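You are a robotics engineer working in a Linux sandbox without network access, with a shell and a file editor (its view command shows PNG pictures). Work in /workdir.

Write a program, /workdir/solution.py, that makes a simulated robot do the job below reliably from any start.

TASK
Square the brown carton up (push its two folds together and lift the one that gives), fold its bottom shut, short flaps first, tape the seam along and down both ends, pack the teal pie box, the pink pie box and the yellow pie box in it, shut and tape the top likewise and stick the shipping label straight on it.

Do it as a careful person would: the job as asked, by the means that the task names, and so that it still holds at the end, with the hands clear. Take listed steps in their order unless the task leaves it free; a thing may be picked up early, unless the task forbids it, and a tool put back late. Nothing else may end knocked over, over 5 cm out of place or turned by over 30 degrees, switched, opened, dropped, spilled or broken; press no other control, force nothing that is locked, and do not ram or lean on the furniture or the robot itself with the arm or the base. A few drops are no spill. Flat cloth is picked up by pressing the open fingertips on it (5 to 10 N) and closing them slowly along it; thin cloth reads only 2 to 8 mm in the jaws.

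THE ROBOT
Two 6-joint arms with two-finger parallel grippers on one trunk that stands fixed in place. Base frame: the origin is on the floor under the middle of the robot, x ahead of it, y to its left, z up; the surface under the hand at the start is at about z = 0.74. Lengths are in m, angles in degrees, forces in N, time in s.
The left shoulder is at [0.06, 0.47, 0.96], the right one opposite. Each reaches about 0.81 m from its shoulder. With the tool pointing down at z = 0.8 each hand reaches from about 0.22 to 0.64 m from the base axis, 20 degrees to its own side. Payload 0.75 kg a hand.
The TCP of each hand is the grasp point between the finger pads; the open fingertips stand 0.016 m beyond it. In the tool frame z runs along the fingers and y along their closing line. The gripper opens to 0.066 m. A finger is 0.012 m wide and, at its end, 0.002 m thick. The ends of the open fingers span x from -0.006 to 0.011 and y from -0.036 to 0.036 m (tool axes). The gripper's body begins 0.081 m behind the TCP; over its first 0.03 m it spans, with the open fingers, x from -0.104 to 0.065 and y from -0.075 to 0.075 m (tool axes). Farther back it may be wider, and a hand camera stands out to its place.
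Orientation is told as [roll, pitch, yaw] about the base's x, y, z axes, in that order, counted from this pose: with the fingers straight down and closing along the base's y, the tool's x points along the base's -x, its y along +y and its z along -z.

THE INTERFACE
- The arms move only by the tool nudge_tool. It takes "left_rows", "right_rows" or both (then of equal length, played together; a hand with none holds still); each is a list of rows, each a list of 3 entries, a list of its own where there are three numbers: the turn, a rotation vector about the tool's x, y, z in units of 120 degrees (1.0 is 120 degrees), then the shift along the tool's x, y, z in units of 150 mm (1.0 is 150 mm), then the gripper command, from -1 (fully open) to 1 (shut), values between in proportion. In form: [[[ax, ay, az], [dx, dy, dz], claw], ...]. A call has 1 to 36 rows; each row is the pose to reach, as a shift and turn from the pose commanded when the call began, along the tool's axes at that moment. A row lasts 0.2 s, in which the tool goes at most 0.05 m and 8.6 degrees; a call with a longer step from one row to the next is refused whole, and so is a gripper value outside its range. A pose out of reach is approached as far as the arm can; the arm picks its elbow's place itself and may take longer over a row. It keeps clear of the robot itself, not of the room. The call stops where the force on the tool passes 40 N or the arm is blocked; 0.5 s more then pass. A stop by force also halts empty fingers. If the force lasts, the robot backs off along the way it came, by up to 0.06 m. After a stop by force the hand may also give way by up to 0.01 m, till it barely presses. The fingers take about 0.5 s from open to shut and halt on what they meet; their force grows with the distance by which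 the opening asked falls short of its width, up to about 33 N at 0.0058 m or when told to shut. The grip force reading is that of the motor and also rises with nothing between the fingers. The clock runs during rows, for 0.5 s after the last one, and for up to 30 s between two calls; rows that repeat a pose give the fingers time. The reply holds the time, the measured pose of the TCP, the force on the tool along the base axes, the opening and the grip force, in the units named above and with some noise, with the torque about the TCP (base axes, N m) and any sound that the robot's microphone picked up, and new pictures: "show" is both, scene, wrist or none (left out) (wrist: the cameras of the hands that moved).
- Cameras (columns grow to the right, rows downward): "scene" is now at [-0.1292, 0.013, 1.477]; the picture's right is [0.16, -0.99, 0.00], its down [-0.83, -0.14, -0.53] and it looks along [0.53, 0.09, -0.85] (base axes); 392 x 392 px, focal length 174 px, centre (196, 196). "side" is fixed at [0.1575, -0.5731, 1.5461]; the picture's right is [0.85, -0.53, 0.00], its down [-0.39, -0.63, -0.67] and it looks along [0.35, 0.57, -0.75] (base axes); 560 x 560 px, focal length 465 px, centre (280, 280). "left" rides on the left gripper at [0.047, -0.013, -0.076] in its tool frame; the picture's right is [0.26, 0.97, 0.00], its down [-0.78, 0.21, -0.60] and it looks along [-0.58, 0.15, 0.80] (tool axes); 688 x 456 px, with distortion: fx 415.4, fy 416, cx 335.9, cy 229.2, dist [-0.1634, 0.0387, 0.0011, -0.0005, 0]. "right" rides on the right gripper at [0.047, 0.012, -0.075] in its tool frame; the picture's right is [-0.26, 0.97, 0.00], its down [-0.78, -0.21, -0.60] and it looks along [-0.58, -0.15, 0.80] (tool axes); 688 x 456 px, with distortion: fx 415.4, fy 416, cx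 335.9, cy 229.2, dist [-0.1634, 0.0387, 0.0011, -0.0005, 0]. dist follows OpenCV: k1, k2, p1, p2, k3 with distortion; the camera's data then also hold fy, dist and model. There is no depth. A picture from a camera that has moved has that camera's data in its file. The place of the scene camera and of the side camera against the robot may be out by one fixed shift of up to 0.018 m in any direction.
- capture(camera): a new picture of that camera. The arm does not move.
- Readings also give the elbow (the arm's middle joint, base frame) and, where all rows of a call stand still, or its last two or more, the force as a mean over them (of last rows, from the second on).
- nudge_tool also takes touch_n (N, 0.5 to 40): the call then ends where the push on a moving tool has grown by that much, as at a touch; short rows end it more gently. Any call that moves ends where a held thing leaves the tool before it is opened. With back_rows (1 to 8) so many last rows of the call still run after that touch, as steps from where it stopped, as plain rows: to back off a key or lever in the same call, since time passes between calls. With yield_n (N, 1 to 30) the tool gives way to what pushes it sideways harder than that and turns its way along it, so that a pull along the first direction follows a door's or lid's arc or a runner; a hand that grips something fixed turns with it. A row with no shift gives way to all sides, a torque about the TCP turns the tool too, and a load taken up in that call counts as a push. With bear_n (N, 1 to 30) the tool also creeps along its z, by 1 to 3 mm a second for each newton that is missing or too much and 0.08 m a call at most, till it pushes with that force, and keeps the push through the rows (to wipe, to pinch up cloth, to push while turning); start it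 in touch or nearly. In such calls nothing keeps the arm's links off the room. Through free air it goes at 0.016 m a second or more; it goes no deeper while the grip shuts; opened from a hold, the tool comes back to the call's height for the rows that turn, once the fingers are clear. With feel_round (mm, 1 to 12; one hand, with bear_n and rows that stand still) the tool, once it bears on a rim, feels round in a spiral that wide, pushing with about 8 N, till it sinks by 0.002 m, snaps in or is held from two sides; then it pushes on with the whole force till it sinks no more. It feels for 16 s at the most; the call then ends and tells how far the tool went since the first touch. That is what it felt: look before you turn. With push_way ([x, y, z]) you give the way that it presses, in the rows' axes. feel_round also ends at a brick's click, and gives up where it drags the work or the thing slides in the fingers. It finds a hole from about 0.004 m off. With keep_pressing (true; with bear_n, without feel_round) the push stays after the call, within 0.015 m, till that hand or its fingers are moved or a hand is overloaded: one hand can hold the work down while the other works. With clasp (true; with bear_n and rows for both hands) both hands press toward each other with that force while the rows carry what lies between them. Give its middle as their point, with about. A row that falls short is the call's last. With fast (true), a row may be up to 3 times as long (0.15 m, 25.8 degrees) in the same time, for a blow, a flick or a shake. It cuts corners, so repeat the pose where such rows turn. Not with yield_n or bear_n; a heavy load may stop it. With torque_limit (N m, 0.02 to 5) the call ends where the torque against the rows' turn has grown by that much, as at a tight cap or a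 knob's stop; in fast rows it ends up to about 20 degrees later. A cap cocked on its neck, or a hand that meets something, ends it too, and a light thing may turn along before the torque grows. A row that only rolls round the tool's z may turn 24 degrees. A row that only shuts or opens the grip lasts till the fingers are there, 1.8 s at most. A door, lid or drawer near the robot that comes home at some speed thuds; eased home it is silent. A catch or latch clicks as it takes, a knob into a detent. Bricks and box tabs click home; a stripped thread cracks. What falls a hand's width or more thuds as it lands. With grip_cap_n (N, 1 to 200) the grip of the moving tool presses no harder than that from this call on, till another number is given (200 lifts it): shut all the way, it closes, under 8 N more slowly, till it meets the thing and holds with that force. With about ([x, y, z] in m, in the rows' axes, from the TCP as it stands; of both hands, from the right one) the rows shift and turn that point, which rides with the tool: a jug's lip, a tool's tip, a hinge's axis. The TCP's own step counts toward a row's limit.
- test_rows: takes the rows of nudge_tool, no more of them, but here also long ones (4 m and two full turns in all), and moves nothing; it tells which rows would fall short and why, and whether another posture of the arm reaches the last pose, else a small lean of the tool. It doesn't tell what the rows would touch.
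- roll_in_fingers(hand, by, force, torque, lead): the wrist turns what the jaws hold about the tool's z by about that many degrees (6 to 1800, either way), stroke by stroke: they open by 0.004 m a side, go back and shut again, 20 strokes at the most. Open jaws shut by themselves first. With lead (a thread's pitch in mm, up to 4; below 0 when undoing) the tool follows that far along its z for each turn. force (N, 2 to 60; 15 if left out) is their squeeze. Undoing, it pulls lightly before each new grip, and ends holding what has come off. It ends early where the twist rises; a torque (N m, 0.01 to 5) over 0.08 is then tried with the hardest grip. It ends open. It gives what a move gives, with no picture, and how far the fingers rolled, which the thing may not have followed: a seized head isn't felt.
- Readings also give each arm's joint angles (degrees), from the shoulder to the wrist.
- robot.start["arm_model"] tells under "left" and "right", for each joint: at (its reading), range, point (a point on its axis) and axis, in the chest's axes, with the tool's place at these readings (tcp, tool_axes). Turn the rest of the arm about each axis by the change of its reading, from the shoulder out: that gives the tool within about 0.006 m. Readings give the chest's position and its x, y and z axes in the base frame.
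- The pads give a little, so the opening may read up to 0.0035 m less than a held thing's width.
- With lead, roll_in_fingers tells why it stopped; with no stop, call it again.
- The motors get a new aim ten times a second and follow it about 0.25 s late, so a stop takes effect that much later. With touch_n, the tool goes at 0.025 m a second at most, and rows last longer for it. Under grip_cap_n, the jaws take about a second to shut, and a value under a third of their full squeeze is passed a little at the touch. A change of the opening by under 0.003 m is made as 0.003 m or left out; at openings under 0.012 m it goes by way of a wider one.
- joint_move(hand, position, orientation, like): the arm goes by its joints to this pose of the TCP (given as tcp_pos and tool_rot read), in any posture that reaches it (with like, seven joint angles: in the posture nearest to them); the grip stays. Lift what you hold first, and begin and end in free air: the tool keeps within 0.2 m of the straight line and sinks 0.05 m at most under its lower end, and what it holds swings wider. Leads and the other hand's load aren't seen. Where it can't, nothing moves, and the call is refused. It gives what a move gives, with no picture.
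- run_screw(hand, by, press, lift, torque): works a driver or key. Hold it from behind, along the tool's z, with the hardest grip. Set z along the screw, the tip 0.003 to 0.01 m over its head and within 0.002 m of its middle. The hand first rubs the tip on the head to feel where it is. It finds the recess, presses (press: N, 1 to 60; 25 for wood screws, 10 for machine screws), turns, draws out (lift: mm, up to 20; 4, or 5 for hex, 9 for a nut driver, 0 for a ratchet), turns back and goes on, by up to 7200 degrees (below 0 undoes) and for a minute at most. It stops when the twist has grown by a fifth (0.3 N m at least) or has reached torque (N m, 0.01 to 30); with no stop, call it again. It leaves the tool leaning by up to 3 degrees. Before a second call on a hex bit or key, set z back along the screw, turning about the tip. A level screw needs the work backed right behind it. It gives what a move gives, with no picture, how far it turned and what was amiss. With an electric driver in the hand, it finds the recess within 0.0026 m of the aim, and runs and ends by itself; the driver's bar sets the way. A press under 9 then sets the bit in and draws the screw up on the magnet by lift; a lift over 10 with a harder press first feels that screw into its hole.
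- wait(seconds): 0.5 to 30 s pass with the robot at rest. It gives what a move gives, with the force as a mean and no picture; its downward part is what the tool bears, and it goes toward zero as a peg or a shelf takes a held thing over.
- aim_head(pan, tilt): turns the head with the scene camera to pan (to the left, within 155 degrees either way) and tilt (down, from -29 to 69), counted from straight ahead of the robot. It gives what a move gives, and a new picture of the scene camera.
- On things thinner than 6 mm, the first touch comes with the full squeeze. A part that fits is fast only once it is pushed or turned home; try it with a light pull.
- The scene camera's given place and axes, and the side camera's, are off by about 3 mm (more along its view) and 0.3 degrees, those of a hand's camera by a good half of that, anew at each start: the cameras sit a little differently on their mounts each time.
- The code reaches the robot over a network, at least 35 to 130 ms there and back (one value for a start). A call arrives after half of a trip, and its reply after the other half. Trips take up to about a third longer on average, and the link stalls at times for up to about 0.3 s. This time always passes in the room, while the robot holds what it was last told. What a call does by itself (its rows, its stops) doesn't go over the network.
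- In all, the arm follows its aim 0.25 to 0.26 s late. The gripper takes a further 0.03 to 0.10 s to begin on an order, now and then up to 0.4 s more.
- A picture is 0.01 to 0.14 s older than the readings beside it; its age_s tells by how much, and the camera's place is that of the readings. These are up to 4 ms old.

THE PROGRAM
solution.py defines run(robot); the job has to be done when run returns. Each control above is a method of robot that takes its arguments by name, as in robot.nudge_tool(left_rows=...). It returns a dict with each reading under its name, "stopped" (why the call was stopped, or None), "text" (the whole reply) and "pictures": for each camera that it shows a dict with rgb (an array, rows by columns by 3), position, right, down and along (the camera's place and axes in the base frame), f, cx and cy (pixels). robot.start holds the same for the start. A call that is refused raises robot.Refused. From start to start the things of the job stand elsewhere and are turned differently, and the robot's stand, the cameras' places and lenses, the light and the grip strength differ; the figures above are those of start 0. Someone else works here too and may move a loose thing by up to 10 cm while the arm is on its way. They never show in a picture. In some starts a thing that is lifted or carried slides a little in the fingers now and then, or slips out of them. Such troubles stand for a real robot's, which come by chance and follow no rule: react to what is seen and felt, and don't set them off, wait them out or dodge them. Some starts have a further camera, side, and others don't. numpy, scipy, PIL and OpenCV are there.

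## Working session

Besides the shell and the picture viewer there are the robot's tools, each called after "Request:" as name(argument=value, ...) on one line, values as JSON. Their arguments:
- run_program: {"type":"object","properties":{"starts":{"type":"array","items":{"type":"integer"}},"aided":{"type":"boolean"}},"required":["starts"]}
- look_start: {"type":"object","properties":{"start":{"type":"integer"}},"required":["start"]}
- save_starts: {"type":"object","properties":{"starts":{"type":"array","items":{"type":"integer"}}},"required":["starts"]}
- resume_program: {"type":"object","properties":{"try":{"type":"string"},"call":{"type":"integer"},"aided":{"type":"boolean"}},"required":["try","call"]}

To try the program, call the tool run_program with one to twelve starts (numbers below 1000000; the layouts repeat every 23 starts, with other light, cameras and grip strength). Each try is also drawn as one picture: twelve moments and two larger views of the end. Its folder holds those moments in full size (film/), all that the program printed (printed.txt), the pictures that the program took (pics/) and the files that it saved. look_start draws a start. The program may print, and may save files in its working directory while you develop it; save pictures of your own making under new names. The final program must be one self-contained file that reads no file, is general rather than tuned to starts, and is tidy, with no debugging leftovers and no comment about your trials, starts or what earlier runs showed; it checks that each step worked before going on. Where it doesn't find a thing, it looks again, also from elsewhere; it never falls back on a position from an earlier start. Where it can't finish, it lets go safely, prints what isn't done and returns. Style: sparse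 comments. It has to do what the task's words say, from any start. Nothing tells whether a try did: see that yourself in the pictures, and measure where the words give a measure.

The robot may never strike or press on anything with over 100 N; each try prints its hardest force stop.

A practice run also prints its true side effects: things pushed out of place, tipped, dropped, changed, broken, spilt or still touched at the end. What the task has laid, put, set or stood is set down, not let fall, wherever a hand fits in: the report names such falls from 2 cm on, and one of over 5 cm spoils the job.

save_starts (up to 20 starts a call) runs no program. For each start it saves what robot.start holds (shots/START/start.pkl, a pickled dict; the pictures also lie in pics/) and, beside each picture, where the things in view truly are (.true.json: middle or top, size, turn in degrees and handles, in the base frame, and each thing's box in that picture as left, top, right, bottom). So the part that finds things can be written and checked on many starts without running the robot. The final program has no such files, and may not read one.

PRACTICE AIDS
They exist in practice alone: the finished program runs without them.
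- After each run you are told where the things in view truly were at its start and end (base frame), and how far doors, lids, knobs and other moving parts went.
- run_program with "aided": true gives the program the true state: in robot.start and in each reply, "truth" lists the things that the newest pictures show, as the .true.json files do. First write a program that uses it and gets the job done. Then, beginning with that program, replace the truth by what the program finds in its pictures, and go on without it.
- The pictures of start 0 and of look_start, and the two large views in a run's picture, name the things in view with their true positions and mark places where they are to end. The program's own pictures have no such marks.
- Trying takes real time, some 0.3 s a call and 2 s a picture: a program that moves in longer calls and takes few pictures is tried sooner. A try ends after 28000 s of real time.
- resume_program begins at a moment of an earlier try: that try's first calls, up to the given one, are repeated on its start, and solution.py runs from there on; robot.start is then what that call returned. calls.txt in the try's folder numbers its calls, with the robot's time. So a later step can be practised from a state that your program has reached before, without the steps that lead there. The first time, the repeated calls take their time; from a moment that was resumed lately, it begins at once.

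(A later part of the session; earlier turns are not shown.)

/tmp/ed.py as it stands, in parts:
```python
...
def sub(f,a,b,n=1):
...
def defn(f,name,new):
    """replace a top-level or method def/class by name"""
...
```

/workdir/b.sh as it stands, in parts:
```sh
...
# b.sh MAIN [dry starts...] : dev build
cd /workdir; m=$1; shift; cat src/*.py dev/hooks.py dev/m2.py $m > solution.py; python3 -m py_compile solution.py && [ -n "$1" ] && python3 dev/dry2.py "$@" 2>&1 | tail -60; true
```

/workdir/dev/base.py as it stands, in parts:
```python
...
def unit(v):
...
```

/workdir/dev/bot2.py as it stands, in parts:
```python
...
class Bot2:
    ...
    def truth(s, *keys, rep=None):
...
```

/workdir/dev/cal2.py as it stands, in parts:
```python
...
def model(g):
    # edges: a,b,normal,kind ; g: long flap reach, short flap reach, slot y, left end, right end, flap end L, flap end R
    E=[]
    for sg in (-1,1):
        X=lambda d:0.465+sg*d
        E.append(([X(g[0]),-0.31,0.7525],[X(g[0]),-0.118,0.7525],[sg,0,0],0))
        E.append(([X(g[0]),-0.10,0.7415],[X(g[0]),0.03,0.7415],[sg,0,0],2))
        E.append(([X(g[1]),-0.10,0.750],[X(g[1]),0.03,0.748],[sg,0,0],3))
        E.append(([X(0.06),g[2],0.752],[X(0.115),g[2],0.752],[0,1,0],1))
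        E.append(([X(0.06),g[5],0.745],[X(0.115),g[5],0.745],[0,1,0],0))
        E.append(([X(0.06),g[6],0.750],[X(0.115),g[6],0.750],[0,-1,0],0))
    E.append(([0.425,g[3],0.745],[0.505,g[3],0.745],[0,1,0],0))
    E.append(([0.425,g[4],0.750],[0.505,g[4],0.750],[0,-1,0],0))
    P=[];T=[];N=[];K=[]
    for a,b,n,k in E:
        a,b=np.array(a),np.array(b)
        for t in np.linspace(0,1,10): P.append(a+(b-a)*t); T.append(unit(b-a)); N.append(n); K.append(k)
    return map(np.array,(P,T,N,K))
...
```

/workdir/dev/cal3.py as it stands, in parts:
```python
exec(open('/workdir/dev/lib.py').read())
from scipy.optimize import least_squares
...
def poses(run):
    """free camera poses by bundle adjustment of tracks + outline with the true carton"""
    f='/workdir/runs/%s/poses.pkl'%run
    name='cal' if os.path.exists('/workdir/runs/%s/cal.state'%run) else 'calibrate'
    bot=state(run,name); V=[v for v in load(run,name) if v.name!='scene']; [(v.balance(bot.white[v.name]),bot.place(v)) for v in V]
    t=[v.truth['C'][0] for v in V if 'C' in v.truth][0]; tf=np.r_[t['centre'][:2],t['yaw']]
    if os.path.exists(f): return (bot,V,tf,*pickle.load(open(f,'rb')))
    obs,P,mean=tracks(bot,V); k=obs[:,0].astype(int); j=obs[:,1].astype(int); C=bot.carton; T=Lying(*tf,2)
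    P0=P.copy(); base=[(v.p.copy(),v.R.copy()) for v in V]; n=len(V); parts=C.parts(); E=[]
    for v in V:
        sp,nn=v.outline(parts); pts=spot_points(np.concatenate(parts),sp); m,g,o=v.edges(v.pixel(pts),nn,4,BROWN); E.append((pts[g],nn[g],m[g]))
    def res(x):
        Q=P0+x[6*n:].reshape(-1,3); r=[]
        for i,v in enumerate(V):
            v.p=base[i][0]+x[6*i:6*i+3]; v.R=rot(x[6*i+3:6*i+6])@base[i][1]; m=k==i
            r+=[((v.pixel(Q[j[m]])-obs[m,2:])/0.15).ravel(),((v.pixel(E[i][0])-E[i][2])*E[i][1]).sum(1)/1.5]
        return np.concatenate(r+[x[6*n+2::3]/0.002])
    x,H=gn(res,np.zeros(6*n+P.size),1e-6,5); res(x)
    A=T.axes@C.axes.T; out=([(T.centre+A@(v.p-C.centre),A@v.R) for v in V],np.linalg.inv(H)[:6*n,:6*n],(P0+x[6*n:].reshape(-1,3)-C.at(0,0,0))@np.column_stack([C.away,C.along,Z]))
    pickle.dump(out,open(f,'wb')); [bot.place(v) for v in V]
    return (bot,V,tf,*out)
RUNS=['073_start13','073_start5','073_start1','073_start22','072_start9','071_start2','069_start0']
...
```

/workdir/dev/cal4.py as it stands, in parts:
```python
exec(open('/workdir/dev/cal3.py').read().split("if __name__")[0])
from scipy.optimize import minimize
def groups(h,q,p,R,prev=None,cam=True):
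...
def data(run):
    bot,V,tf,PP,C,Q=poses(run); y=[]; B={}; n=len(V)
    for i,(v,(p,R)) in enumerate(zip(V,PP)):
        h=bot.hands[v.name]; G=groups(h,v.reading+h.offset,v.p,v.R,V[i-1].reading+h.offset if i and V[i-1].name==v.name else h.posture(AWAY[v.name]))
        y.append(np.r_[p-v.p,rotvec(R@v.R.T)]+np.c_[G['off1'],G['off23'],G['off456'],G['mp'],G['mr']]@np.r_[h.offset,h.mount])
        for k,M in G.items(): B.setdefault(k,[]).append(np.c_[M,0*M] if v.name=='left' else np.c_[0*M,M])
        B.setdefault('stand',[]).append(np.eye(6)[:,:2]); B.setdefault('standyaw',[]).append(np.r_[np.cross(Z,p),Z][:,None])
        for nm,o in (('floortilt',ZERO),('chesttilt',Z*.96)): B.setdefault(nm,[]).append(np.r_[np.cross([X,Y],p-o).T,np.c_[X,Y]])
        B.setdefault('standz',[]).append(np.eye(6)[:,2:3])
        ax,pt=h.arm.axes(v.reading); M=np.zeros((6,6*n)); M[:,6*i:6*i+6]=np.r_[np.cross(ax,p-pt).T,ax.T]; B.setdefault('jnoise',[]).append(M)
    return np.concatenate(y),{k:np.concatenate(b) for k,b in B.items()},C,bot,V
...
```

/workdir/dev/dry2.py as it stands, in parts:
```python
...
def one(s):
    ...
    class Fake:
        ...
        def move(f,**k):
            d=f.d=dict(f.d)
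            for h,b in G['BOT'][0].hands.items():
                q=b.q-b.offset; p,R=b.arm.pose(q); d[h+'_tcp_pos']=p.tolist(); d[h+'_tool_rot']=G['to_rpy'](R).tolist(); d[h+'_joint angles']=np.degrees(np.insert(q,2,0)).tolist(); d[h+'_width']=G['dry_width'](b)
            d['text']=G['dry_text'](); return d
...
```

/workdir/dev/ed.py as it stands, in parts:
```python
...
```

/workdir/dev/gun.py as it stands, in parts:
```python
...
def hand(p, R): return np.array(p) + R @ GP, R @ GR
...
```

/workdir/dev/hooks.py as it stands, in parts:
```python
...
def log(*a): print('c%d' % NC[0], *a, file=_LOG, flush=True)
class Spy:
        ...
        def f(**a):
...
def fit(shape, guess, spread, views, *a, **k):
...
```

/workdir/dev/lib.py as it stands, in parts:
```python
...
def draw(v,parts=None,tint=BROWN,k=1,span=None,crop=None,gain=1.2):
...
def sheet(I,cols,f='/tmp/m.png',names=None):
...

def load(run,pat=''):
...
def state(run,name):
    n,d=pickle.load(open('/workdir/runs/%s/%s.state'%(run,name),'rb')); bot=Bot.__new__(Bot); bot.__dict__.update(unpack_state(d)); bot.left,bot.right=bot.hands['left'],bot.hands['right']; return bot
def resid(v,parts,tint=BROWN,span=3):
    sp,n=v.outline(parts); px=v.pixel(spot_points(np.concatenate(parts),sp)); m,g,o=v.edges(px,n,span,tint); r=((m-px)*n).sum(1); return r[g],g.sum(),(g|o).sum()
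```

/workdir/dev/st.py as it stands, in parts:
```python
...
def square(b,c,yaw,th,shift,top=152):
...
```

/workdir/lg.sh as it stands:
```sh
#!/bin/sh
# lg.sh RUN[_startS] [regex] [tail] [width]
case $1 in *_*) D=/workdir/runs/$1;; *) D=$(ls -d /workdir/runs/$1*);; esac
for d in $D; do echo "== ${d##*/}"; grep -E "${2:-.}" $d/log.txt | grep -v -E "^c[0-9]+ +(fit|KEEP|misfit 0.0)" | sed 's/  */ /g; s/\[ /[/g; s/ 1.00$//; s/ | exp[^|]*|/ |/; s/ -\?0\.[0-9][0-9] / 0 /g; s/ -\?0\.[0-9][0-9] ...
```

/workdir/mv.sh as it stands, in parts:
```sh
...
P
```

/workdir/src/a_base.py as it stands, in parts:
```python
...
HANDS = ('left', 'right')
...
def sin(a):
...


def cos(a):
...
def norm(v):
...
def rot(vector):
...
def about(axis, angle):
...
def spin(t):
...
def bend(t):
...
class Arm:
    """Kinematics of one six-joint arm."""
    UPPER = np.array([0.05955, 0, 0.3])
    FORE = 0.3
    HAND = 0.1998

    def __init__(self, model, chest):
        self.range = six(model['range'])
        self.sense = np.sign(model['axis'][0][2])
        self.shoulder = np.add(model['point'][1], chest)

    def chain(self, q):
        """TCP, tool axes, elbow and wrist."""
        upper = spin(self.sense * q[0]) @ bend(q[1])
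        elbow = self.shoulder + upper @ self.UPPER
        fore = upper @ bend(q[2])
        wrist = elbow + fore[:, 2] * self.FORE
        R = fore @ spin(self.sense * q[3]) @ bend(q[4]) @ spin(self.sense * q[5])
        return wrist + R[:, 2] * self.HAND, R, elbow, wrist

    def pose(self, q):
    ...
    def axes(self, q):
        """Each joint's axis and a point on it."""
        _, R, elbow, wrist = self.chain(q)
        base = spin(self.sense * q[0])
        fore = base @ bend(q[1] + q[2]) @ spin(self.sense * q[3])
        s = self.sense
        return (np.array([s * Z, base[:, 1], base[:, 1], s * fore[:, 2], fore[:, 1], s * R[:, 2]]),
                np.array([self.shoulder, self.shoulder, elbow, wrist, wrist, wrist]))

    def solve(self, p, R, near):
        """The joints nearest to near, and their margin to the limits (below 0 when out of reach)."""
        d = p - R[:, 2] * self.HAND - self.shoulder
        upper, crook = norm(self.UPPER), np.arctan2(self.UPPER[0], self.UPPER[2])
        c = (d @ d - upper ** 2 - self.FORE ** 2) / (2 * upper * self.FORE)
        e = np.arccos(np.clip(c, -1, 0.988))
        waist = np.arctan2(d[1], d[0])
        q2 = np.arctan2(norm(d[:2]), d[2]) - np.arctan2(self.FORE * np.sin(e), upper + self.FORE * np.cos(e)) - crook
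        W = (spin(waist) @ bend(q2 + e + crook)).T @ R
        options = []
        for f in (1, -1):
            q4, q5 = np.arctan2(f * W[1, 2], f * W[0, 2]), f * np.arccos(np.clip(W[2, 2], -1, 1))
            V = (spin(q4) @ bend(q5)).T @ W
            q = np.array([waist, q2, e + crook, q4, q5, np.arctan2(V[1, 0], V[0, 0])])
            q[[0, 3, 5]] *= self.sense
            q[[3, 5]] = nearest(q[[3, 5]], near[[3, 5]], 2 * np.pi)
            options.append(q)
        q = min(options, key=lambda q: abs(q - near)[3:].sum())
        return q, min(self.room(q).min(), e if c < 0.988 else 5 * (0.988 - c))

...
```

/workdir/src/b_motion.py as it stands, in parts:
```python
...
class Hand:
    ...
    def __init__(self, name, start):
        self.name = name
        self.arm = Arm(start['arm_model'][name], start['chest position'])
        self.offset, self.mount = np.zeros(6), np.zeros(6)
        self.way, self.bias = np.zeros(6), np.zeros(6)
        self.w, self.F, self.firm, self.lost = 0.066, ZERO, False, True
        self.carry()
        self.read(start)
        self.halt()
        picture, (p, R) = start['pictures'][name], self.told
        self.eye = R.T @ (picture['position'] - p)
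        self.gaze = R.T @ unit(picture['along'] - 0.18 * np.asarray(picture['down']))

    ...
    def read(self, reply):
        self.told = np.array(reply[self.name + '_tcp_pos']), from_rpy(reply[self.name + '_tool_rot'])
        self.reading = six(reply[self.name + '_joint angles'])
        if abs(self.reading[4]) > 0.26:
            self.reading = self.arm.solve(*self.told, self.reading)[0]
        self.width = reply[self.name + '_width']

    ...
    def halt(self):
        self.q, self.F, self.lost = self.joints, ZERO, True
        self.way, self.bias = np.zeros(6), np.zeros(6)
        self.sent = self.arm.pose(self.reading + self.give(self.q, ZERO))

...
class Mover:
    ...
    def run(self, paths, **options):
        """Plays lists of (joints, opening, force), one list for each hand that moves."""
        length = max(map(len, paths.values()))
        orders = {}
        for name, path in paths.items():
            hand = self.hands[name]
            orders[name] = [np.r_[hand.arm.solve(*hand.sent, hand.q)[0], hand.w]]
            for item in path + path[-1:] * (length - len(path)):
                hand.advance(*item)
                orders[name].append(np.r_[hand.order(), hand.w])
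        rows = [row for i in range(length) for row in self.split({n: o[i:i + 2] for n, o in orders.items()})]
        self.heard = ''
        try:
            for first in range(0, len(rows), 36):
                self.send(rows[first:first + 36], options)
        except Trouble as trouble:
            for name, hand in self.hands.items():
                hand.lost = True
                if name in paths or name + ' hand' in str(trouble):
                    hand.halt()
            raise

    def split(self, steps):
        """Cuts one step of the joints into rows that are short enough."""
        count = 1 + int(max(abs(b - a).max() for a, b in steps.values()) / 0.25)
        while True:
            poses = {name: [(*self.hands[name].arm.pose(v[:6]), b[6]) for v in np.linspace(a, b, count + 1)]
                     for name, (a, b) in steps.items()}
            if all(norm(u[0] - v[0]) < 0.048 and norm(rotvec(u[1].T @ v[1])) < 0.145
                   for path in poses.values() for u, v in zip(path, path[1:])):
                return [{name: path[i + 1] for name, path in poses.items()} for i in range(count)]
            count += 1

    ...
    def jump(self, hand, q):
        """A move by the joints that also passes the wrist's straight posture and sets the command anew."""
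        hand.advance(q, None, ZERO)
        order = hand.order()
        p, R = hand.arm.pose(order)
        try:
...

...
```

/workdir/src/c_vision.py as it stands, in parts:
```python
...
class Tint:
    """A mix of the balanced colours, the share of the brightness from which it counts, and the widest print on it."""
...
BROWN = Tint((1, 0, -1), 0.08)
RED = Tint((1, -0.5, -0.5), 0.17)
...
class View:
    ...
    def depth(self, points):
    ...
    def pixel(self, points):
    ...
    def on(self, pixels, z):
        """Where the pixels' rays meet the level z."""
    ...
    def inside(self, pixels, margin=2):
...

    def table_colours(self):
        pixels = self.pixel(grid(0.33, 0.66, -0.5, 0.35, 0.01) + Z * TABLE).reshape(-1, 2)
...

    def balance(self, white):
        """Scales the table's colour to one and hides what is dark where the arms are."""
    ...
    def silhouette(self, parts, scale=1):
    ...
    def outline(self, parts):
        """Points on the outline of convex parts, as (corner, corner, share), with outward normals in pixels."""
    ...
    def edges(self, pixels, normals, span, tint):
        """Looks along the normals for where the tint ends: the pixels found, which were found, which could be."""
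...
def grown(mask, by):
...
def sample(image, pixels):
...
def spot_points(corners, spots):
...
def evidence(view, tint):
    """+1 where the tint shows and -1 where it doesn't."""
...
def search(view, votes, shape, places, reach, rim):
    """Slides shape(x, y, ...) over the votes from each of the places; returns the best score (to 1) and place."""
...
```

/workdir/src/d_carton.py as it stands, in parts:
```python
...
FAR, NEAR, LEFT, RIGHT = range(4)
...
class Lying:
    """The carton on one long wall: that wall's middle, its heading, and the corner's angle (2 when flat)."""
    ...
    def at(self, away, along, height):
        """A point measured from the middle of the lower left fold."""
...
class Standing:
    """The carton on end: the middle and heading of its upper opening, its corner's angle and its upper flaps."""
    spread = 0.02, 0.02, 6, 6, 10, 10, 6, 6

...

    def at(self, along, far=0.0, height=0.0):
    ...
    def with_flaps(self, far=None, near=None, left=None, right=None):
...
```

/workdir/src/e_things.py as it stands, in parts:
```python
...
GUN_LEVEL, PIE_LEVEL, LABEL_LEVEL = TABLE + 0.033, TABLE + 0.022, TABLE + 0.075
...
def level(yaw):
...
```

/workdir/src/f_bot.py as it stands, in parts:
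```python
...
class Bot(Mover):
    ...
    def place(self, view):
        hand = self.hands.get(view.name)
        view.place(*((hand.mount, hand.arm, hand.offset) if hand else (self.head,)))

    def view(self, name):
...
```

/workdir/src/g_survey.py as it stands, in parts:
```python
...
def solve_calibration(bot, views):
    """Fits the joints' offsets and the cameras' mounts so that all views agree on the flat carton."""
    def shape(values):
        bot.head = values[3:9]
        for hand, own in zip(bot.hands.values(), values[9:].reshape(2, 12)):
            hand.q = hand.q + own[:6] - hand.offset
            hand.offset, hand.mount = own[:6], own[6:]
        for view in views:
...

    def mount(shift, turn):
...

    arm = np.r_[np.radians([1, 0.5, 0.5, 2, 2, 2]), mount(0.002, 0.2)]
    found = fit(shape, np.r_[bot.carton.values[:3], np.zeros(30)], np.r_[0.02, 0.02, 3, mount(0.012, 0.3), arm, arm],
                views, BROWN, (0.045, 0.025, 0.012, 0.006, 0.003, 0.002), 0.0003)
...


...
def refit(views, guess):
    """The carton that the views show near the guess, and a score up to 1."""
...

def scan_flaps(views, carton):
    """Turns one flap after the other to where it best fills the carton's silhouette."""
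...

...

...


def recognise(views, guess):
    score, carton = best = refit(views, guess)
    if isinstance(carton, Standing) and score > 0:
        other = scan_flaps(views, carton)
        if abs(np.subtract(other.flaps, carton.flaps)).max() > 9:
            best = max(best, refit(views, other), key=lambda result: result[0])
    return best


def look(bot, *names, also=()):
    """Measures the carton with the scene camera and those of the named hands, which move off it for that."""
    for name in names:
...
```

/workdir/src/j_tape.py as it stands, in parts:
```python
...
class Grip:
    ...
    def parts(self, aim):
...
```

```bash
cd /workdir
cat > /tmp/e.py <<'EOF'
exec(open('/workdir/dev/ed.py').read())
sub('a_base.py', '''    """Kinematics of one six-joint arm."""''', '''    """Kinematics of one six-joint arm; base is the tilt of its mounting."""''')
sub('a_base.py', "        self.shoulder = np.add(model['point'][1], chest)\n", "        self.shoulder, self.base = np.add(model['point'][1], chest), np.eye(3)\n")
sub('a_base.py', "upper = spin(self.sense * q[0]) @ bend(q[1])", "upper = self.base @ spin(self.sense * q[0]) @ bend(q[1])")
sub('a_base.py', """        base = spin(self.sense * q[0])
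        fore = base @ bend(q[1] + q[2]) @ spin(self.sense * q[3])
        s = self.sense
        return (np.array([s * Z, base[:, 1], base[:, 1], s * fore[:, 2], fore[:, 1], s * R[:, 2]]),""", """        s = self.sense
        waist = self.base @ spin(s * q[0])
        fore = waist @ bend(q[1] + q[2]) @ spin(s * q[3])
        return (np.array([s * waist[:, 2], waist[:, 1], waist[:, 1], s * fore[:, 2], fore[:, 1], s * R[:, 2]]),""")
sub('a_base.py', "d = p - R[:, 2] * self.HAND - self.shoulder", "d = (p - R[:, 2] * self.HAND - self.shoulder) @ self.base")
sub('a_base.py', "W = (spin(waist) @ bend(q2 + e + crook)).T @ R", "W = (self.base @ spin(waist) @ bend(q2 + e + crook)).T @ R")
sub('b_motion.py', "        self.arm = Arm(start['arm_model'][name], start['chest position'])", "        self.arm, self.nominal = (Arm(start['arm_model'][name], start['chest position']) for _ in range(2))")
sub('b_motion.py', "self.reading = self.arm.solve(*self.told", "self.reading = self.nominal.solve(*self.told")
sub('b_motion.py', "self.sent = self.arm.pose(self.reading", "self.sent = self.nominal.pose(self.reading")
sub('b_motion.py', "hand.arm.solve(*hand.sent", "hand.nominal.solve(*hand.sent")
sub('b_motion.py', "self.hands[name].arm.pose(v[:6])", "self.hands[name].nominal.pose(v[:6])")
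sub('b_motion.py', "p, R = hand.arm.pose(order)", "p, R = hand.nominal.pose(order)")
defn('c_vision.py', 'place', '''
    def place(self, mount, hand=None):
        """Corrects the camera's pose for its mount and, on a hand, for the arm's calibration."""
        p, R = self.told
        if hand:
            (p0, R0), (p1, R1) = hand.nominal.pose(self.reading), hand.arm.pose(self.reading + hand.offset)
            p, R = p1 + R1 @ R0.T @ (p - p0), R1 @ R0.T @ R
        self.p, self.R = p + R @ mount[:3], R @ rot(mount[3:])
''')
sub('f_bot.py', "view.place(*((hand.mount, hand.arm, hand.offset) if hand else (self.head,)))", "view.place(hand.mount if hand else self.head, hand)")
sub('g_survey.py', "reshape(2, 12)", "reshape(2, 14)")
sub('g_survey.py', "hand.offset, hand.mount = own[:6], own[6:]", "hand.offset, hand.mount, hand.arm.base = own[:6], own[6:12], rot((*own[12:], 0))")
sub('g_survey.py', "arm = np.r_[np.radians([1, 0.5, 0.5, 2, 2, 2]), mount(0.002, 0.2)]", "arm = np.r_[np.radians([0.7, 0.4, 0.4, 2, 2, 2]), mount(0.002, 0.15), np.radians([0.3, 0.3])]")
sub('g_survey.py', "np.zeros(30)", "np.zeros(34)")
sub('g_survey.py', "Fits the joints' offsets and the cameras' mounts so", "Fits the joints' offsets and the mounts of arms and cameras so")
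sub('dev/lib.py', "bot.left,bot.right=bot.hands['left'],bot.hands['right']; return bot", """bot.left,bot.right=bot.hands['left'],bot.hands['right']
    import copy
    for h in bot.hands.values():
        if not hasattr(h,'nominal'): h.arm.base=np.eye(3); h.nominal=copy.deepcopy(h.arm)
    return bot""")
sub('dev/dry2.py', "p,R=b.arm.pose(q)", "p,R=b.nominal.pose(q)")
EOF
python3 /tmp/e.py
cat > dev/cal5.py <<'EOF'
exec(open('/workdir/dev/cal4.py').read().split("\nif __name__")[0])
import re
SD=dict(off1=.0107,off23=.0055,off456=.034,mp=.0016,mr=.002,tilt=.005,stand=.004,standyaw=.0064,standz=.0017,jnoise=.0003)
def working():
    W=[]
    for l in open('/workdir/runs/072_start22/moves.txt'):
        for m in re.finditer(r'([lr]) \[(.*?)\] F.*? q(\S+)',l):
            if float(m[2].split(',')[2])<.96: W.append(({'l':'left','r':'right'}[m[1]],np.radians([float(x) for x in m[3].split(',')])))
    return W[::3]
W=working()
def err(bot,best,tf):
    C=bot.carton; T=Lying(*tf,2); A=T.axes@C.axes.T
    e=np.array([T.centre+A@(bot.hands[n].arm.pose(q+bot.hands[n].offset)[0]-C.centre)-b for (n,q),b in zip(W,best)])*1e3; L=np.array([n=='left' for n,_ in W])
    return 'rms %.1f max %.1f L%s R%s'%(np.sqrt((e**2).sum(1).mean()),np.linalg.norm(e,axis=1).max(),e[L].mean(0).round(1),e[~L].mean(0).round(1))
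for run in RUNS:
    y,B,C,bot,V=data(run); tf=poses(run)[2]; a=np.linalg.solve(4*C+sum(s*s*B[k]@B[k].T for k,s in SD.items()),y); x={k:s*s*B[k].T@a for k,s in SD.items()}; best=[]
    for n,q in W:
        i=HANDS.index(n); h=bot.hands[n]; own=lambda k:x[k].reshape(2,-1)[i]; p=h.nominal.pose(q+np.r_[own('off1'),own('off23'),own('off456')])[0]
        p=h.arm.shoulder+rot((*own('tilt'),0))@(p-h.arm.shoulder); best.append(rot(Z*x['standyaw'])@p+np.r_[x['stand'],x['standz']])
    old=err(bot,best,tf); V=load(run,'calibrate'); [v.balance(bot.white[v.name]) for v in V]; f=solve_calibration(bot,V); bot.carton=Lying(*f.values[:3],2)
    print(run[-2:],old,'->',err(bot,best,tf),'m%.2f'%f.match)
EOF
export OMP_NUM_THREADS=1; python3 dev/cal5.py | sed 's/  */ /g'
```

```text
13 rms 1.2 max 2.4 L[ 0.4 -1.3 -0.4] R[-0.2 -0.3 -0.1] -> rms 0.9 max 2.0 L[ 0.4 -1. -0.2] R[ 0. -0.4 0.1] m0.88
t5 rms 1.7 max 3.2 L[ 1.1 -1.5 -1.3] R[ 0.3 -0.5 0.5] -> rms 1.6 max 2.8 L[ 0.9 -1.5 -1.2] R[ 0.2 -0.5 0.5] m0.95
t1 rms 1.5 max 2.3 L[ 1. -0.5 -0.1] R[-1.1 -0.4 0.4] -> rms 1.1 max 1.6 L[ 1.1 -0.4 -0.3] R[-0.1 -0.4 0.7] m0.94
22 rms 1.2 max 2.4 L[ 1. -0.8 -0.6] R[-0.1 -0.2 0.7] -> rms 1.3 max 2.3 L[ 1. -0.8 -0.8] R[-0. -0.3 0.7] m0.94
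t9 rms 1.8 max 3.3 L[ 0.8 -1.5 -1.7] R[ 0.5 -0.4 0.1] -> rms 1.7 max 3.0 L[ 0.8 -1.4 -1.6] R[ 0.2 -0.3 0.4] m0.93
t2 rms 1.7 max 2.5 L[ 1.2 -0.4 -1.2] R[ 0. -0.5 1.4] -> rms 1.3 max 1.9 L[ 0.9 -0.7 -0.7] R[-0.5 -0.7 0.3] m0.94
t0 rms 1.4 max 2.7 L[ 1. -0.8 -0.9] R[-0. 0.1 0.3] -> rms 1.4 max 3.1 L[ 1. -1.2 -1. ] R[ 0.3 -0.2 0.4] m0.93
```

```bash
cd /workdir && cat > /tmp/t.py <<'EOF'
exec(open('/workdir/dev/cal3.py').read().split("if __name")[0])
# residuals of the outline by place on the carton
R=[]
for run in RUNS:
    bot,V,tf,PP,C,Q=poses(run); T=Lying(*tf,2); parts=T.parts()
    for v,(p,Rm) in zip(V,PP):
        v.p,v.R=p,Rm; sp,nn=v.outline(parts); pts=spot_points(np.concatenate(parts),sp); px=v.pixel(pts); m,g,o=v.edges(px,nn,4,BROWN); r=((m-px)*nn).sum(1)*v.depth(pts)/v.f[0]*1e3
        n3=v.on(px+nn,pts[:,2:])-pts; n3/=np.linalg.norm(n3,axis=1,keepdims=True); L=(pts-T.at(0,0,0)); R+=[(a@T.away,a@T.along,n@T.away,n@T.along,x,v.name=='left') for a,n,x,k in zip(L,n3,r,g) if k]
R=np.array(R)
for nm,m in (('left end',R[:,3]<-.7),('right end',R[:,3]>.7)):
    print(nm,[(a,*[round(np.median(R[m&(R[:,0]>a)&(R[:,0]<b)&(R[:,5]==h),4]),2) for h in (1,0)]) for a,b in ((-.13,-.052),(-.05,.05),(.052,.13))])
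for nm,m in (('near',R[:,2]<-.7),('far',R[:,2]>.7)):
    print(nm,[(a,*[round(np.median(R[m&(R[:,1]>a)&(R[:,1]<b)&(R[:,5]==h),4]),2) for h in (1,0)]) for a,b in ((0,.15),(.15,.21),(.21,.36))])
print(np.percentile(Q[:,2],[10,50,90]),np.polyfit(Q[:,1],Q[:,2],1))
EOF
python3 /tmp/t.py | sed 's/np.float64//g'
```

```text
left end [(-0.13, (-0.29), (-0.26)), (-0.05, (0.59), (-0.52)), (0.052, (-0.33), (-0.14))]
right end [(-0.13, (-0.36), (-0.25)), (-0.05, (-0.39), (0.24)), (0.052, (0.18), (-0.01))]
near [(0, (0.05), (-0.06)), (0.15, (0.17), (-0.04)), (0.21, (0.18), (-0.03))]
far [(0, (-0.2), (-0.02)), (0.15, (-0.13), (0.12)), (0.21, (0.03), (0.13))]
[0.0118 0.0119 0.0121] [0.0036 0.011 ]
```

```bash
cd /workdir && cat > /tmp/t.py <<'EOF'
exec(open('/workdir/dev/lib.py').read())
import re
def gp(sec):
    def f(values):
        ring = [(0.0545 * cos(a) - 0.1045, 0.0545 * sin(a) + 0.06, z) for a in range(0, 360, 20) for z in (-0.025, 0.024)]
        bar = [(u, 0.033 + w * s, z * t) for u in (-0.2945, -0.1645) for w, z in sec for s in (-1, 1) for t in (-1, 1)]
        return [np.r_[values[:2], GUN_LEVEL] + np.array(points) @ np.array(level(values[2])) for points in (ring, bar)]
    return f
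S=[((0.011, 0.01), (0.007, 0.014)),((0.011,0.007),(0.0088,0.0118),(0.004,0.014)),((0.0107,0.005),(0.008,0.011),(0.002,0.0137))]
for run in ['073_start22','073_start1','073_start5','073_start13','072_start9']:
    L=open('/workdir/runs/%s/log.txt'%run).read()
    m=re.search(r'c(\d+) +FIT r \[(.*?)\]',L); c=int(m[1]); g=[float(x) for x in m[2].split()]
    for cc in (c-2,c):
        v=load(run,'%04d'%cc)[0]
        print(run[4:],cc,*['| '+' '.join('%.2f'%fit(gp(s),g,(.006,.006,2),[v],t,(0.012, 0.006, 0.003, 0.002)).match for s in S) for t in (RED,Tint((1,-.5,-.5),.11),Tint((1,-.25,-.75),.13),BROWN)])
    m=re.search(r'c(\d+) +FIT rs \[(.*?)\].*(m\d.\d\d)',L)
    if m: print('   grip',[(m[1],m[2],m[3]) for m in re.finditer(r'c(\d+) +FIT rs \[(.*?)\].*(m\d.\d\d)',L)])
EOF
python3 /tmp/t.py | sed 's/  */ /g'; ./mv.sh 073_start5 172 177; ./mv.sh 073_start5 188 204; ./lg.sh 073_start5 'look (bot|turn)' 8 170 | head -4
```

```text
start22 240 | 0.64 0.65 0.69 | 0.81 0.84 0.85 | 0.80 0.81 0.83 | 0.86 0.87 0.89
start22 242 | 0.63 0.46 0.42 | 0.68 0.46 0.41 | 0.68 0.46 0.41 | 0.80 0.61 0.56
 grip [('253', '51.1566 -0.1866 -0.0045', 'm0.60')]
start1 249 | 0.60 0.62 0.70 | 0.69 0.76 0.81 | 0.67 0.72 0.80 | 0.75 0.83 0.82
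start1 251 | 0.67 0.52 0.46 | 0.83 0.62 0.59 | 0.81 0.63 0.59 | 0.76 0.62 0.57
 grip [('262', '32.2846 -0.1836 -0.0028', 'm0.56'), ('324', '36.2769 -0.1838 -0.0036', 'm0.63')]
start5 310 | 0.59 0.61 0.61 | 0.66 0.69 0.70 | 0.66 0.69 0.70 | 0.83 0.83 0.86
start5 312 | 0.12 0.44 0.69 | 0.31 0.51 0.74 | 0.23 0.48 0.72 | 0.56 0.70 0.87
start13 245 | 0.45 0.57 0.62 | 0.66 0.78 0.81 | 0.64 0.77 0.80 | 0.70 0.83 0.85
start13 247 | 0.48 0.48 0.46 | 0.78 0.58 0.58 | 0.77 0.56 0.53 | 0.83 0.61 0.58
 grip [('258', '30.475 -0.183 -0.0009', 'm0.51'), ('323', '29.9999 -0.1823 -0.0024', 'm0.48')]
start9 241 | 0.71 0.71 0.72 | 0.73 0.73 0.74 | 0.73 0.73 0.74 | 0.86 0.84 0.86
start9 243 | 0.46 0.33 0.75 | 0.49 0.43 0.78 | 0.51 0.41 0.76 | 0.39 0.54 0.86
174 L1386 l 348,-29,1052 F-11,11,-4 w40
176 L1389 l 345,-39,1007 F2,-1,3 w40
177 L1390 l 345,-56,1005 F6,1,27 w41
188 L1386 l 342,-45,1052 F-1,0,3 w40
190 L1389 l 338,-58,1001 F11,-13,3 w40
191 L1390 l 331,-77,974 F-2,4,2 w40
192 L1391 l 331,-77,969 F-10,14,-4 w40
193 L1391 l 331,-77,971 F7,-10,0 w40
194 L1391 l 332,-77,971 F7,-9,-1 w40
195 L471 l 332,-77,973 F12,-16,2 w2
196 L1524 r 363,-297,1037 F7,2,2 w0
197 L1525 r 362,-298,988 F1,1,4 w0
198 L1526 r 360,-270,988 F-6,-2,-2 w0
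199 L1528 l 350,-63,970 F4,4,-0 w3 r 420,-247,911 F8,-6,9 w0
200 L1530 l 340,-66,977 F-1,9,3 w3 r 377,-250,967 F10,-9,-6 w0
201 L998 r 376,-250,967 F8,-11,-7 w0
202 L999 r 376,-250,967 F7,-11,-7 w0
203 L1000 r 376,-242,1043 F4,-7,-3 w0
204 L1398 l 329,-76,980 F-1,0,-1 w25
== 073_start5
c148 look turn_over s0.69,0.75 | got 410 -127 90 76 0 14 0 0 | true 405 -128 90 76 0 0 0 -0
c173 look bottom_shorts s0.81 | got 399 -130 91 87 0 16 64 0 | true 394 -132 91 87 0 0 65 -0
c187 look bottom_shorts s0.81 | got 400 -147 91 87 0 14 65 0 | true 395 -148 92 87 0 0 62 -0
```

```bash
cd /workdir && cat > /tmp/t2.py <<'EOF'
exec(open('/tmp/t.py').read().split("S=[")[0])
D=[]
for run in ['073_start22','073_start1','073_start5','073_start13','072_start9']:
    L=open('/workdir/runs/%s/log.txt'%run).read(); m=re.search(r'c(\d+) +FIT r \[(.*?)\]',L); D.append((load(run,'%04d'%int(m[1]))[0],[float(x) for x in m[2].split()]))
R=[]
for w in (.011,.0115,.012,.0125):
  for h in (.011,.0125,.014):
    for r in (.004,.007,.010):
        s=((w,h-r*.75),(w-r*.29,h-r*.29),(w-r*.75,h)); R.append(([round(fit(gp(s),g,(.006,.006,2),[v],BROWN,(0.006, 0.003, 0.002)).match,2) for v,g in D],w,h,r))
for r in sorted(R,key=lambda r:-sum(r[0]))[:4]: print(r)
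I=[];N=[]
for c in ('0183','0185','0186','0187'):
    for v in load('073_start5',c): C=Standing(.400,-.147,91,87,0,14,65,0,inverted=True); I.append(draw(v,C.parts(),k=3 if v.name=='scene' else 1,crop=(C.centre,(400,400)))); N.append(v.file)
for v in load('073_start5','0189')+load('073_start5','0208'): I.append(draw(v,None,k=3,crop=(C.centre,(400,400)))); N.append(v.file)
sheet(I,3,names=N)
EOF
python3 /tmp/t2.py; ./mv.sh 073_start5 204 208
```

```text
([np.float64(0.83), np.float64(0.85), np.float64(0.56), np.float64(0.88), np.float64(0.52)], 0.0125, 0.0125, 0.01)
([np.float64(0.8), np.float64(0.84), np.float64(0.62), np.float64(0.84), np.float64(0.44)], 0.0125, 0.014, 0.01)
([np.float64(0.82), np.float64(0.85), np.float64(0.39), np.float64(0.88), np.float64(0.47)], 0.0125, 0.0125, 0.007)
([np.float64(0.86), np.float64(0.86), np.float64(0.39), np.float64(0.88), np.float64(0.42)], 0.012, 0.014, 0.007)
204 L1398 l 329,-76,980 F-1,0,-1 w25
205 L1399 l 346,-46,1020 F2,-1,-4 w25
206 L439 l 332,63,1117 F8,-11,6 w66
207 L439 r 323,-297,1153 F-0,1,-4 w66
```

View /tmp/m.png

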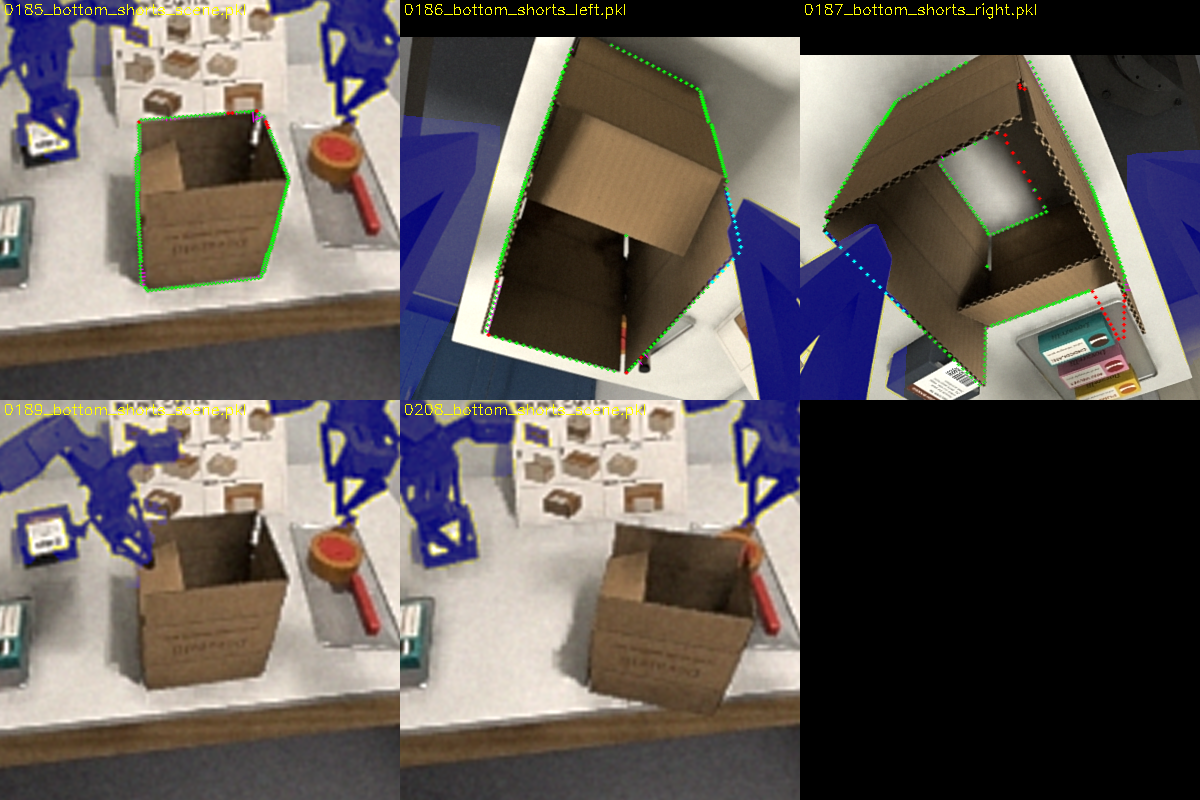

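```bash
cd /workdir && cat > dev/bench.py <<'EOF'
exec(open('/workdir/dev/lib.py').read())
import re
def cases(runs):
    out=[]
    for run in runs:
        L=open('/workdir/runs/%s/log.txt'%run).read(); b=state(run,'calibrate'); al=None
        if not hasattr(b,'align'):
            t=[v.truth['C'][0] for v in load(run,'calibrate_scene') if 'C' in v.truth][0]; al=(np.r_[t['centre'][:2],0],b.carton.yaw-t['yaw'],np.r_[b.carton.values[:2],0])
        for m in re.finditer(r'c(\d+) look (\S+) s\S* \| exp (.*?) \| got (.*?) \| true (.*)',L):
            if 'None' in m[5]: continue
            e,t=[np.array([float(x) for x in m[i].split()]) for i in (3,5)]; e[:2]/=1e3; t[:2]/=1e3; t=t[:-1]; c=int(m[1])
            if len(e)!=len(t): continue
            if al: t[:2]=(about(Z,al[1])@(np.r_[t[:2],0]-al[0])+al[2])[:2]; t[2]+=al[1]
            inv=m[2] in ('turn_over','bottom_shorts','bring_to_work','shut_tape')
            out.append((run,c,m[2],Lying(*e) if len(e)==4 else Standing(*e,inverted=inv),t))
    return out
def views_of(run,c):
    V=[]
    while not V or V[0].name!='scene': V=load(run,'%04d_'%(c-len(V)))+V
    return V
if __name__=='__main__':
    E=[]
    for run,c,tag,g,t in cases(sys.argv[1:]):
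        s,C=recognise(views_of(run,c),g); e=np.r_[(np.array(C.values)-t)*np.r_[1e3,1e3,np.ones(len(t)-2)],np.zeros(8-len(t))]; E.append(np.r_[e,s])
        if (abs(e)>[4,4,2,3,6,6,15,15]).any() or s<.6: print(run[1:3]+'_'+run[9:],c,tag[:9],'%.2f'%s,*np.nan_to_num(e).round().astype(int))
    print('rms',np.sqrt(np.nanmean(np.square(E),0)).round(2),len(E))
EOF
cat > bench.sh <<'EOF'
#!/bin/sh
cd /workdir; export OMP_NUM_THREADS=1; (python3 dev/bench.py 073_start13 073_start5 072_start9 > /tmp/a.txt 2>&1 & python3 dev/bench.py 073_start1 073_start22 071_start2 2>&1; wait; cat /tmp/a.txt)
EOF
chmod +x bench.sh; time ./bench.sh
```

```text
73_1 297 shut_tape 0.74 -1 1 2 1 -12 -6 -1 -2
73_1 374 shut_tape 0.86 1 1 -1 0 -3 -6 0 0
73_1 409 open_for_ 0.54 0 0 0 0 1 1 2 11
73_1 433 open_for_ 0.56 -1 2 0 -1 1 2 1 12
73_1 436 pack_pies 0.54 -1 2 0 -1 0 2 2 20
73_1 460 pack_pies 0.53 0 2 0 -1 1 2 2 9
73_1 484 pack_pies 0.53 0 2 0 -1 0 2 2 9
73_22 302 shut_tape 0.79 1 -1 0 0 -2 -6 0 0
73_22 358 open_for_ 0.53 -1 1 0 -1 1 1 1 13
73_22 361 pack_pies 0.59 -1 1 0 0 0 1 0 1
73_22 385 pack_pies 0.60 -1 1 0 0 0 1 0 1
73_22 433 pack_pies 0.60 -2 1 0 0 0 1 0 1
71_2 148 square_up -0.60 -5 -99 1 -1 0 0 0 0
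71_2 174 square_up -0.56 -3 -95 0 0 0 0 0 0
71_2 200 square_up -0.37 -1 -68 0 -1 0 0 0 0
rms [ 1.3  21.1   0.45  0.58  1.97  2.11  1.93  4.39  0.76] 53
73_13 190 bottom_sh 0.72 1 0 0 0 2 -2 -1 -15
73_13 227 shut_tape 0.60 0 -3 0 1 3 5 -1 -2
73_13 276 shut_tape 0.65 4 -1 0 -1 0 12 1 -1
73_13 294 shut_tape 0.65 4 -3 0 0 3 1 -1 -2
73_13 341 shut_tape 0.65 3 -1 0 -1 24 14 1 0
73_5 148 turn_over 0.75 0 0 0 0 1 14 0 1
73_5 173 bottom_sh 0.81 0 1 -1 0 1 16 -1 0
73_5 187 bottom_sh 0.81 0 0 -1 0 0 15 2 0
73_5 210 bottom_sh -1.07 23 102 13 -13 -4 39 20 52
73_5 251 bottom_sh 0.82 0 2 0 0 1 -1 -11 27
73_5 270 bring_to_ 0.77 2 -1 0 0 1 2 -12 24
73_5 346 shut_tape 0.82 5 -4 -1 0 5 2 -1 -1
72_9 269 shut_tape 0.75 2 1 0 0 0 14 1 1
72_9 289 shut_tape 0.72 4 -4 -1 1 -2 16 -1 -1
72_9 336 shut_tape 0.74 2 1 0 0 0 13 1 1
72_9 343 bring_to_ 0.73 3 2 0 -1 0 13 1 0
rms [ 3.77 14.93  1.9   1.93  3.97  8.58  4.86  9.71  0.8 ] 47
real	0m17.729s
user	0m32.174s
sys	0m0.934s
```

```bash
cd /workdir && cat > /tmp/t.py <<'EOF'
exec(open('/workdir/dev/bench.py').read().split("if __name")[0])
A=np.arange(-60,96,1.5)
def blocked(eye,pts,parts):
    P=np.array(parts); E=P[:,[4,2,1]]-P[:,:1]; M=np.linalg.inv(E); o=np.einsum('pi,pij->pj',eye-P[:,0],M); d=np.einsum('ni,pij->npj',pts-eye,M)
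    a,b=-o/d,(1-o)/d; t0,t1=np.minimum(a,b).max(-1),np.maximum(a,b).min(-1); return ((t0<t1)&(t0<0.985)).any(1)
def prof(V,C,i):
    out=np.zeros((len(V),len(A),3)); others=[p for k,p in enumerate(C.parts()) if k!=3*i+1]
    G=[]
    for v in V:
        im=np.log(v.light); G.append(np.dstack([cv2.Sobel(im,-1,1,0),cv2.Sobel(im,-1,0,1)])/8*v.blur)
    for n,a in enumerate(A):
        f=list(C.flaps); f[i]=a; c=C.with_flaps(*f).parts()[3*i+1]; pts=np.linspace(c[2:4].mean(0),c[6:8].mean(0),30)
        for k,v in enumerate(V):
            px=v.pixel(pts); d=unit(px[-1]-px[0]); g=abs(sample(G[k],px[None])[0]@[d[1],-d[0]]); vis=v.inside(px)&(sample(v.hidden,px[None])[0]<.3)&~blocked(v.p,pts,others)
            out[k,n]=vis.mean(),(np.minimum(g/.25,1)*vis).mean(),np.minimum(g/.25,1).mean()
    return out
D=[]
for run,c,tag,g,t in cases(sys.argv[2:]):
    if len(t)<8: continue
    V=views_of(run,c); s,C=refit(V,g)
    if s<.3: continue
    for i in range(4): D.append((run,c,i,g.flaps[i],C.flaps[i],t[4+i],prof(V,C,i)))
pickle.dump(D,open(sys.argv[1],'wb'))
EOF
export OMP_NUM_THREADS=1; time (python3 /tmp/t.py /tmp/D0.pkl 073_start13 073_start5 072_start9 & python3 /tmp/t.py /tmp/D1.pkl 073_start1 073_start22; wait)
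cat > /tmp/t2.py <<'EOF'
import pickle,numpy as np
A=np.arange(-60,96,1.5); D=pickle.load(open('/tmp/D0.pkl','rb'))+pickle.load(open('/tmp/D1.pkl','rb')); D=[d for d in D if np.isfinite(d[5])]
for nm,f in (('vis',lambda p:(p[...,1]-.25*p[...,0]).sum(0)),('vis.4',lambda p:(p[...,1]-.4*p[...,0]).sum(0)),('novis',lambda p:p[...,2].sum(0))):
  for pr in (0,.004,.01):
    E=[]
    for run,c,i,e,g,t,p in D:
        s=np.convolve(f(p),[.25,.5,.25],'same')-pr*abs(A-e)-9*((A<-6)&(i>1)); E.append(A[s.argmax()]-t)
    E=np.array(E); print(nm,pr,len(E),[(abs(E)>k).sum() for k in (3,6,12,25)],[(d[0][9:],d[1],d[2],int(d[5]),int(x)) for d,x in zip(D,E) if abs(x)>8][:16] if pr==.004 and nm!='vis' else '')
E=np.array([d[4]-d[5] for d in D]); print('fit',[(abs(E)>k).sum() for k in (3,6,12,25)])
EOF
python3 /tmp/t2.py | sed 's/np.int64//g; s/, /,/g'
```

```text
vis 0 276 [(62),(52),(48),(43)] 
vis 0.004 276 [(53),(42),(35),(27)] 
vis 0.01 276 [(41),(21),(18),(12)] 
vis.4 0 276 [(61),(41),(36),(31)] 
vis.4 0.004 276 [(50),(21),(16),(12)] [('13',144,0,0,17),('13',170,0,0,18),('13',190,0,0,18),('13',243,3,90,-48),('13',308,3,90,-48),('5',270,2,61,11),('5',308,3,90,-48),('5',346,3,90,-12),('5',360,3,90,-46),('9',203,2,61,11),('9',239,3,90,-43),('9',289,3,90,-16),('9',303,3,90,-48),('1',247,3,90,-43),('1',310,3,90,-48),('1',374,0,90,-66)]
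vis.4 0.01 276 [(45),(7),(5),(0)] 
novis 0 276 [(74),(69),(66),(63)] 
novis 0.004 276 [(51),(44),(40),(36)] [('13',144,0,0,17),('13',170,0,0,18),('13',190,0,0,20),('13',243,2,90,-78),('13',243,3,90,-48),('13',276,2,89,-12),('13',276,3,89,-47),('13',294,3,90,-79),('13',308,2,90,-67),('13',308,3,90,-48),('5',293,3,90,-84),('5',308,2,90,-78),('5',308,3,90,-48),('5',330,3,89,-57),('5',346,3,90,-79),('5',360,2,90,-69)]
novis 0.01 276 [(35),(26),(23),(14)] 
fit [(52),(38),(25),(12)]
real	0m24.797s
user	0m46.223s
sys	0m0.356s
```

```bash
cd /workdir && cat > /tmp/e.py <<'EOF'
exec(open('/workdir/dev/ed.py').read())
defn('g_survey.py','scan_flaps','''
def flap_scores(view, flaps, others):
    """How well each of the flaps fills the carton's silhouette, and how clearly its rim shows."""
    votes = evidence(view, BROWN) * (view.hidden == 0) * ~grown(view.silhouette(others), 0.002 * view.scale)
    shade, scores = np.log(view.light), []
    for flap in flaps:
        rim = np.linspace(flap[2:4].mean(0), flap[6:].mean(0), 30)
        pixels = view.pixel(rim)
        across = unit(pixels[-1] - pixels[0])[::-1] * [1, -1] * view.blur / 2
        contrast = np.ptp(sample(shade, np.array([pixels - across, pixels, pixels + across])), axis=0)
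        shown = view.inside(pixels) & (sample(view.hidden, pixels[None])[0] < 0.3) & ~view.screened(rim, others)
        filled = votes[view.silhouette([flap]) > 0].sum() / view.scale ** 2
        scores.append(np.mean((np.minimum(contrast / PAR[0], 1) - PAR[1]) * shown) + filled / PAR[2])
    return np.array(scores)


def scan_flaps(views, carton, expected):
    """Turns one flap after the other to where the views show it."""
    flaps = list(carton.flaps)
    for i in (FAR, NEAR, LEFT, RIGHT):
        if i in (LEFT, RIGHT) and max(flaps[FAR], flaps[NEAR]) > 25:
            flaps[i] = 89
            continue
        angles = np.arange(0 if carton.inverted or i in (LEFT, RIGHT) else -60, 91, 2)
        choices = [carton.with_flaps(*flaps[:i], angle, *flaps[i + 1:]).parts() for angle in angles]
        turned = [parts.pop(3 * i + 1) for parts in choices]
        scores = sum(flap_scores(view, turned, choices[0]) for view in views)
        flaps[i] = angles[np.argmax(scores - PAR[3] * np.tanh(abs(angles - expected[i]) / PAR[4]))]
    return carton.with_flaps(*flaps)
''')
defn('g_survey.py','recognise','''
def recognise(views, guess):
    score, carton = refit(views, guess)
    for _ in range(2):
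        if isinstance(carton, Standing) and score > 0:
            other = scan_flaps(views, carton, guess.flaps)
            if abs(np.subtract(other.flaps, carton.flaps)).max() < 4:
                return score, other
            score, carton = refit(views, other)
    return score, carton
''')
sub('d_carton.py',"spread = 0.02, 0.02, 6, 6, 10, 10, 6, 6","spread = 0.02, 0.02, 6, 6, 1, 1, 1, 1")
sub('c_vision.py',"    def table_colours(self):",'''    def screened(self, points, blocks):
        """Which of the points lie behind one of the blocks."""
        corners = np.array(blocks)
        inverse = np.linalg.inv(corners[:, [4, 2, 1]] - corners[:, :1])
        start = np.einsum('bi,bij->bj', self.p - corners[:, 0], inverse)
        crossings = np.array([[-start], [1 - start]]) / (np.einsum('ni,bij->nbj', points - self.p, inverse) + 1e-12)
        return (crossings.min(0).max(-1) < crossings.max(0).min(-1).clip(max=0.985)).any(1)

    def table_colours(self):''')
sub('dev/bench.py',"import re\n","import re\nPAR=eval(os.environ.get('PAR','0'))\n")
sub('dev/bench.py',"        s,C=recognise","        if norm(t[:2]-g.values[:2])>.05: continue\n        s,C=recognise")
sub('dev/bench.py',"[4,4,2,3,6,6,15,15]).any() or s<.6","[4,4,2,3,6,6,12,12]).any() or s<.5")
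EOF
python3 /tmp/e.py; time PAR="[.3,.4,.004,.5,30]" ./bench.sh; PAR="[.3,.4,.002,.7,30]" ./bench.sh
```

```text
rms [1.07 1.42 0.44 0.5  1.08 1.77 1.16 0.86 0.79] 50
73_13 227 shut_tape 0.60 2 -5 0 1 0 4 -1 -1
73_13 276 shut_tape 0.65 5 -1 0 -1 0 -1 0 0
73_13 294 shut_tape 0.65 4 -3 0 0 0 -2 -1 -1
73_5 346 shut_tape 0.81 5 -4 -1 0 0 0 -1 -1
72_9 289 shut_tape 0.72 4 -3 -1 1 0 1 -1 -1
rms [1.9  1.51 0.37 0.46 0.51 1.42 1.17 1.22 0.79] 46
73_1 196 bottom_sh 0.77 0 2 0 0 1 0 0 -22
rms [0.99 1.43 0.45 0.52 1.12 1.53 1.19 3.23 0.79] 50
73_13 190 bottom_sh 0.71 0 0 0 0 1 1 -1 -17
73_13 227 shut_tape 0.60 2 -5 0 1 0 2 -1 -1
73_13 276 shut_tape 0.65 5 -1 0 -1 0 -1 0 0
73_13 294 shut_tape 0.65 4 -3 0 0 0 2 -1 -1
73_5 346 shut_tape 0.81 5 -4 -1 0 0 2 -1 -1
72_9 289 shut_tape 0.72 4 -3 -1 1 0 1 -1 -1
rms [1.9  1.5  0.37 0.46 0.54 1.45 1.17 2.81 0.8 ] 46
real	0m30.009s
user	0m58.547s
sys	0m0.755s
```

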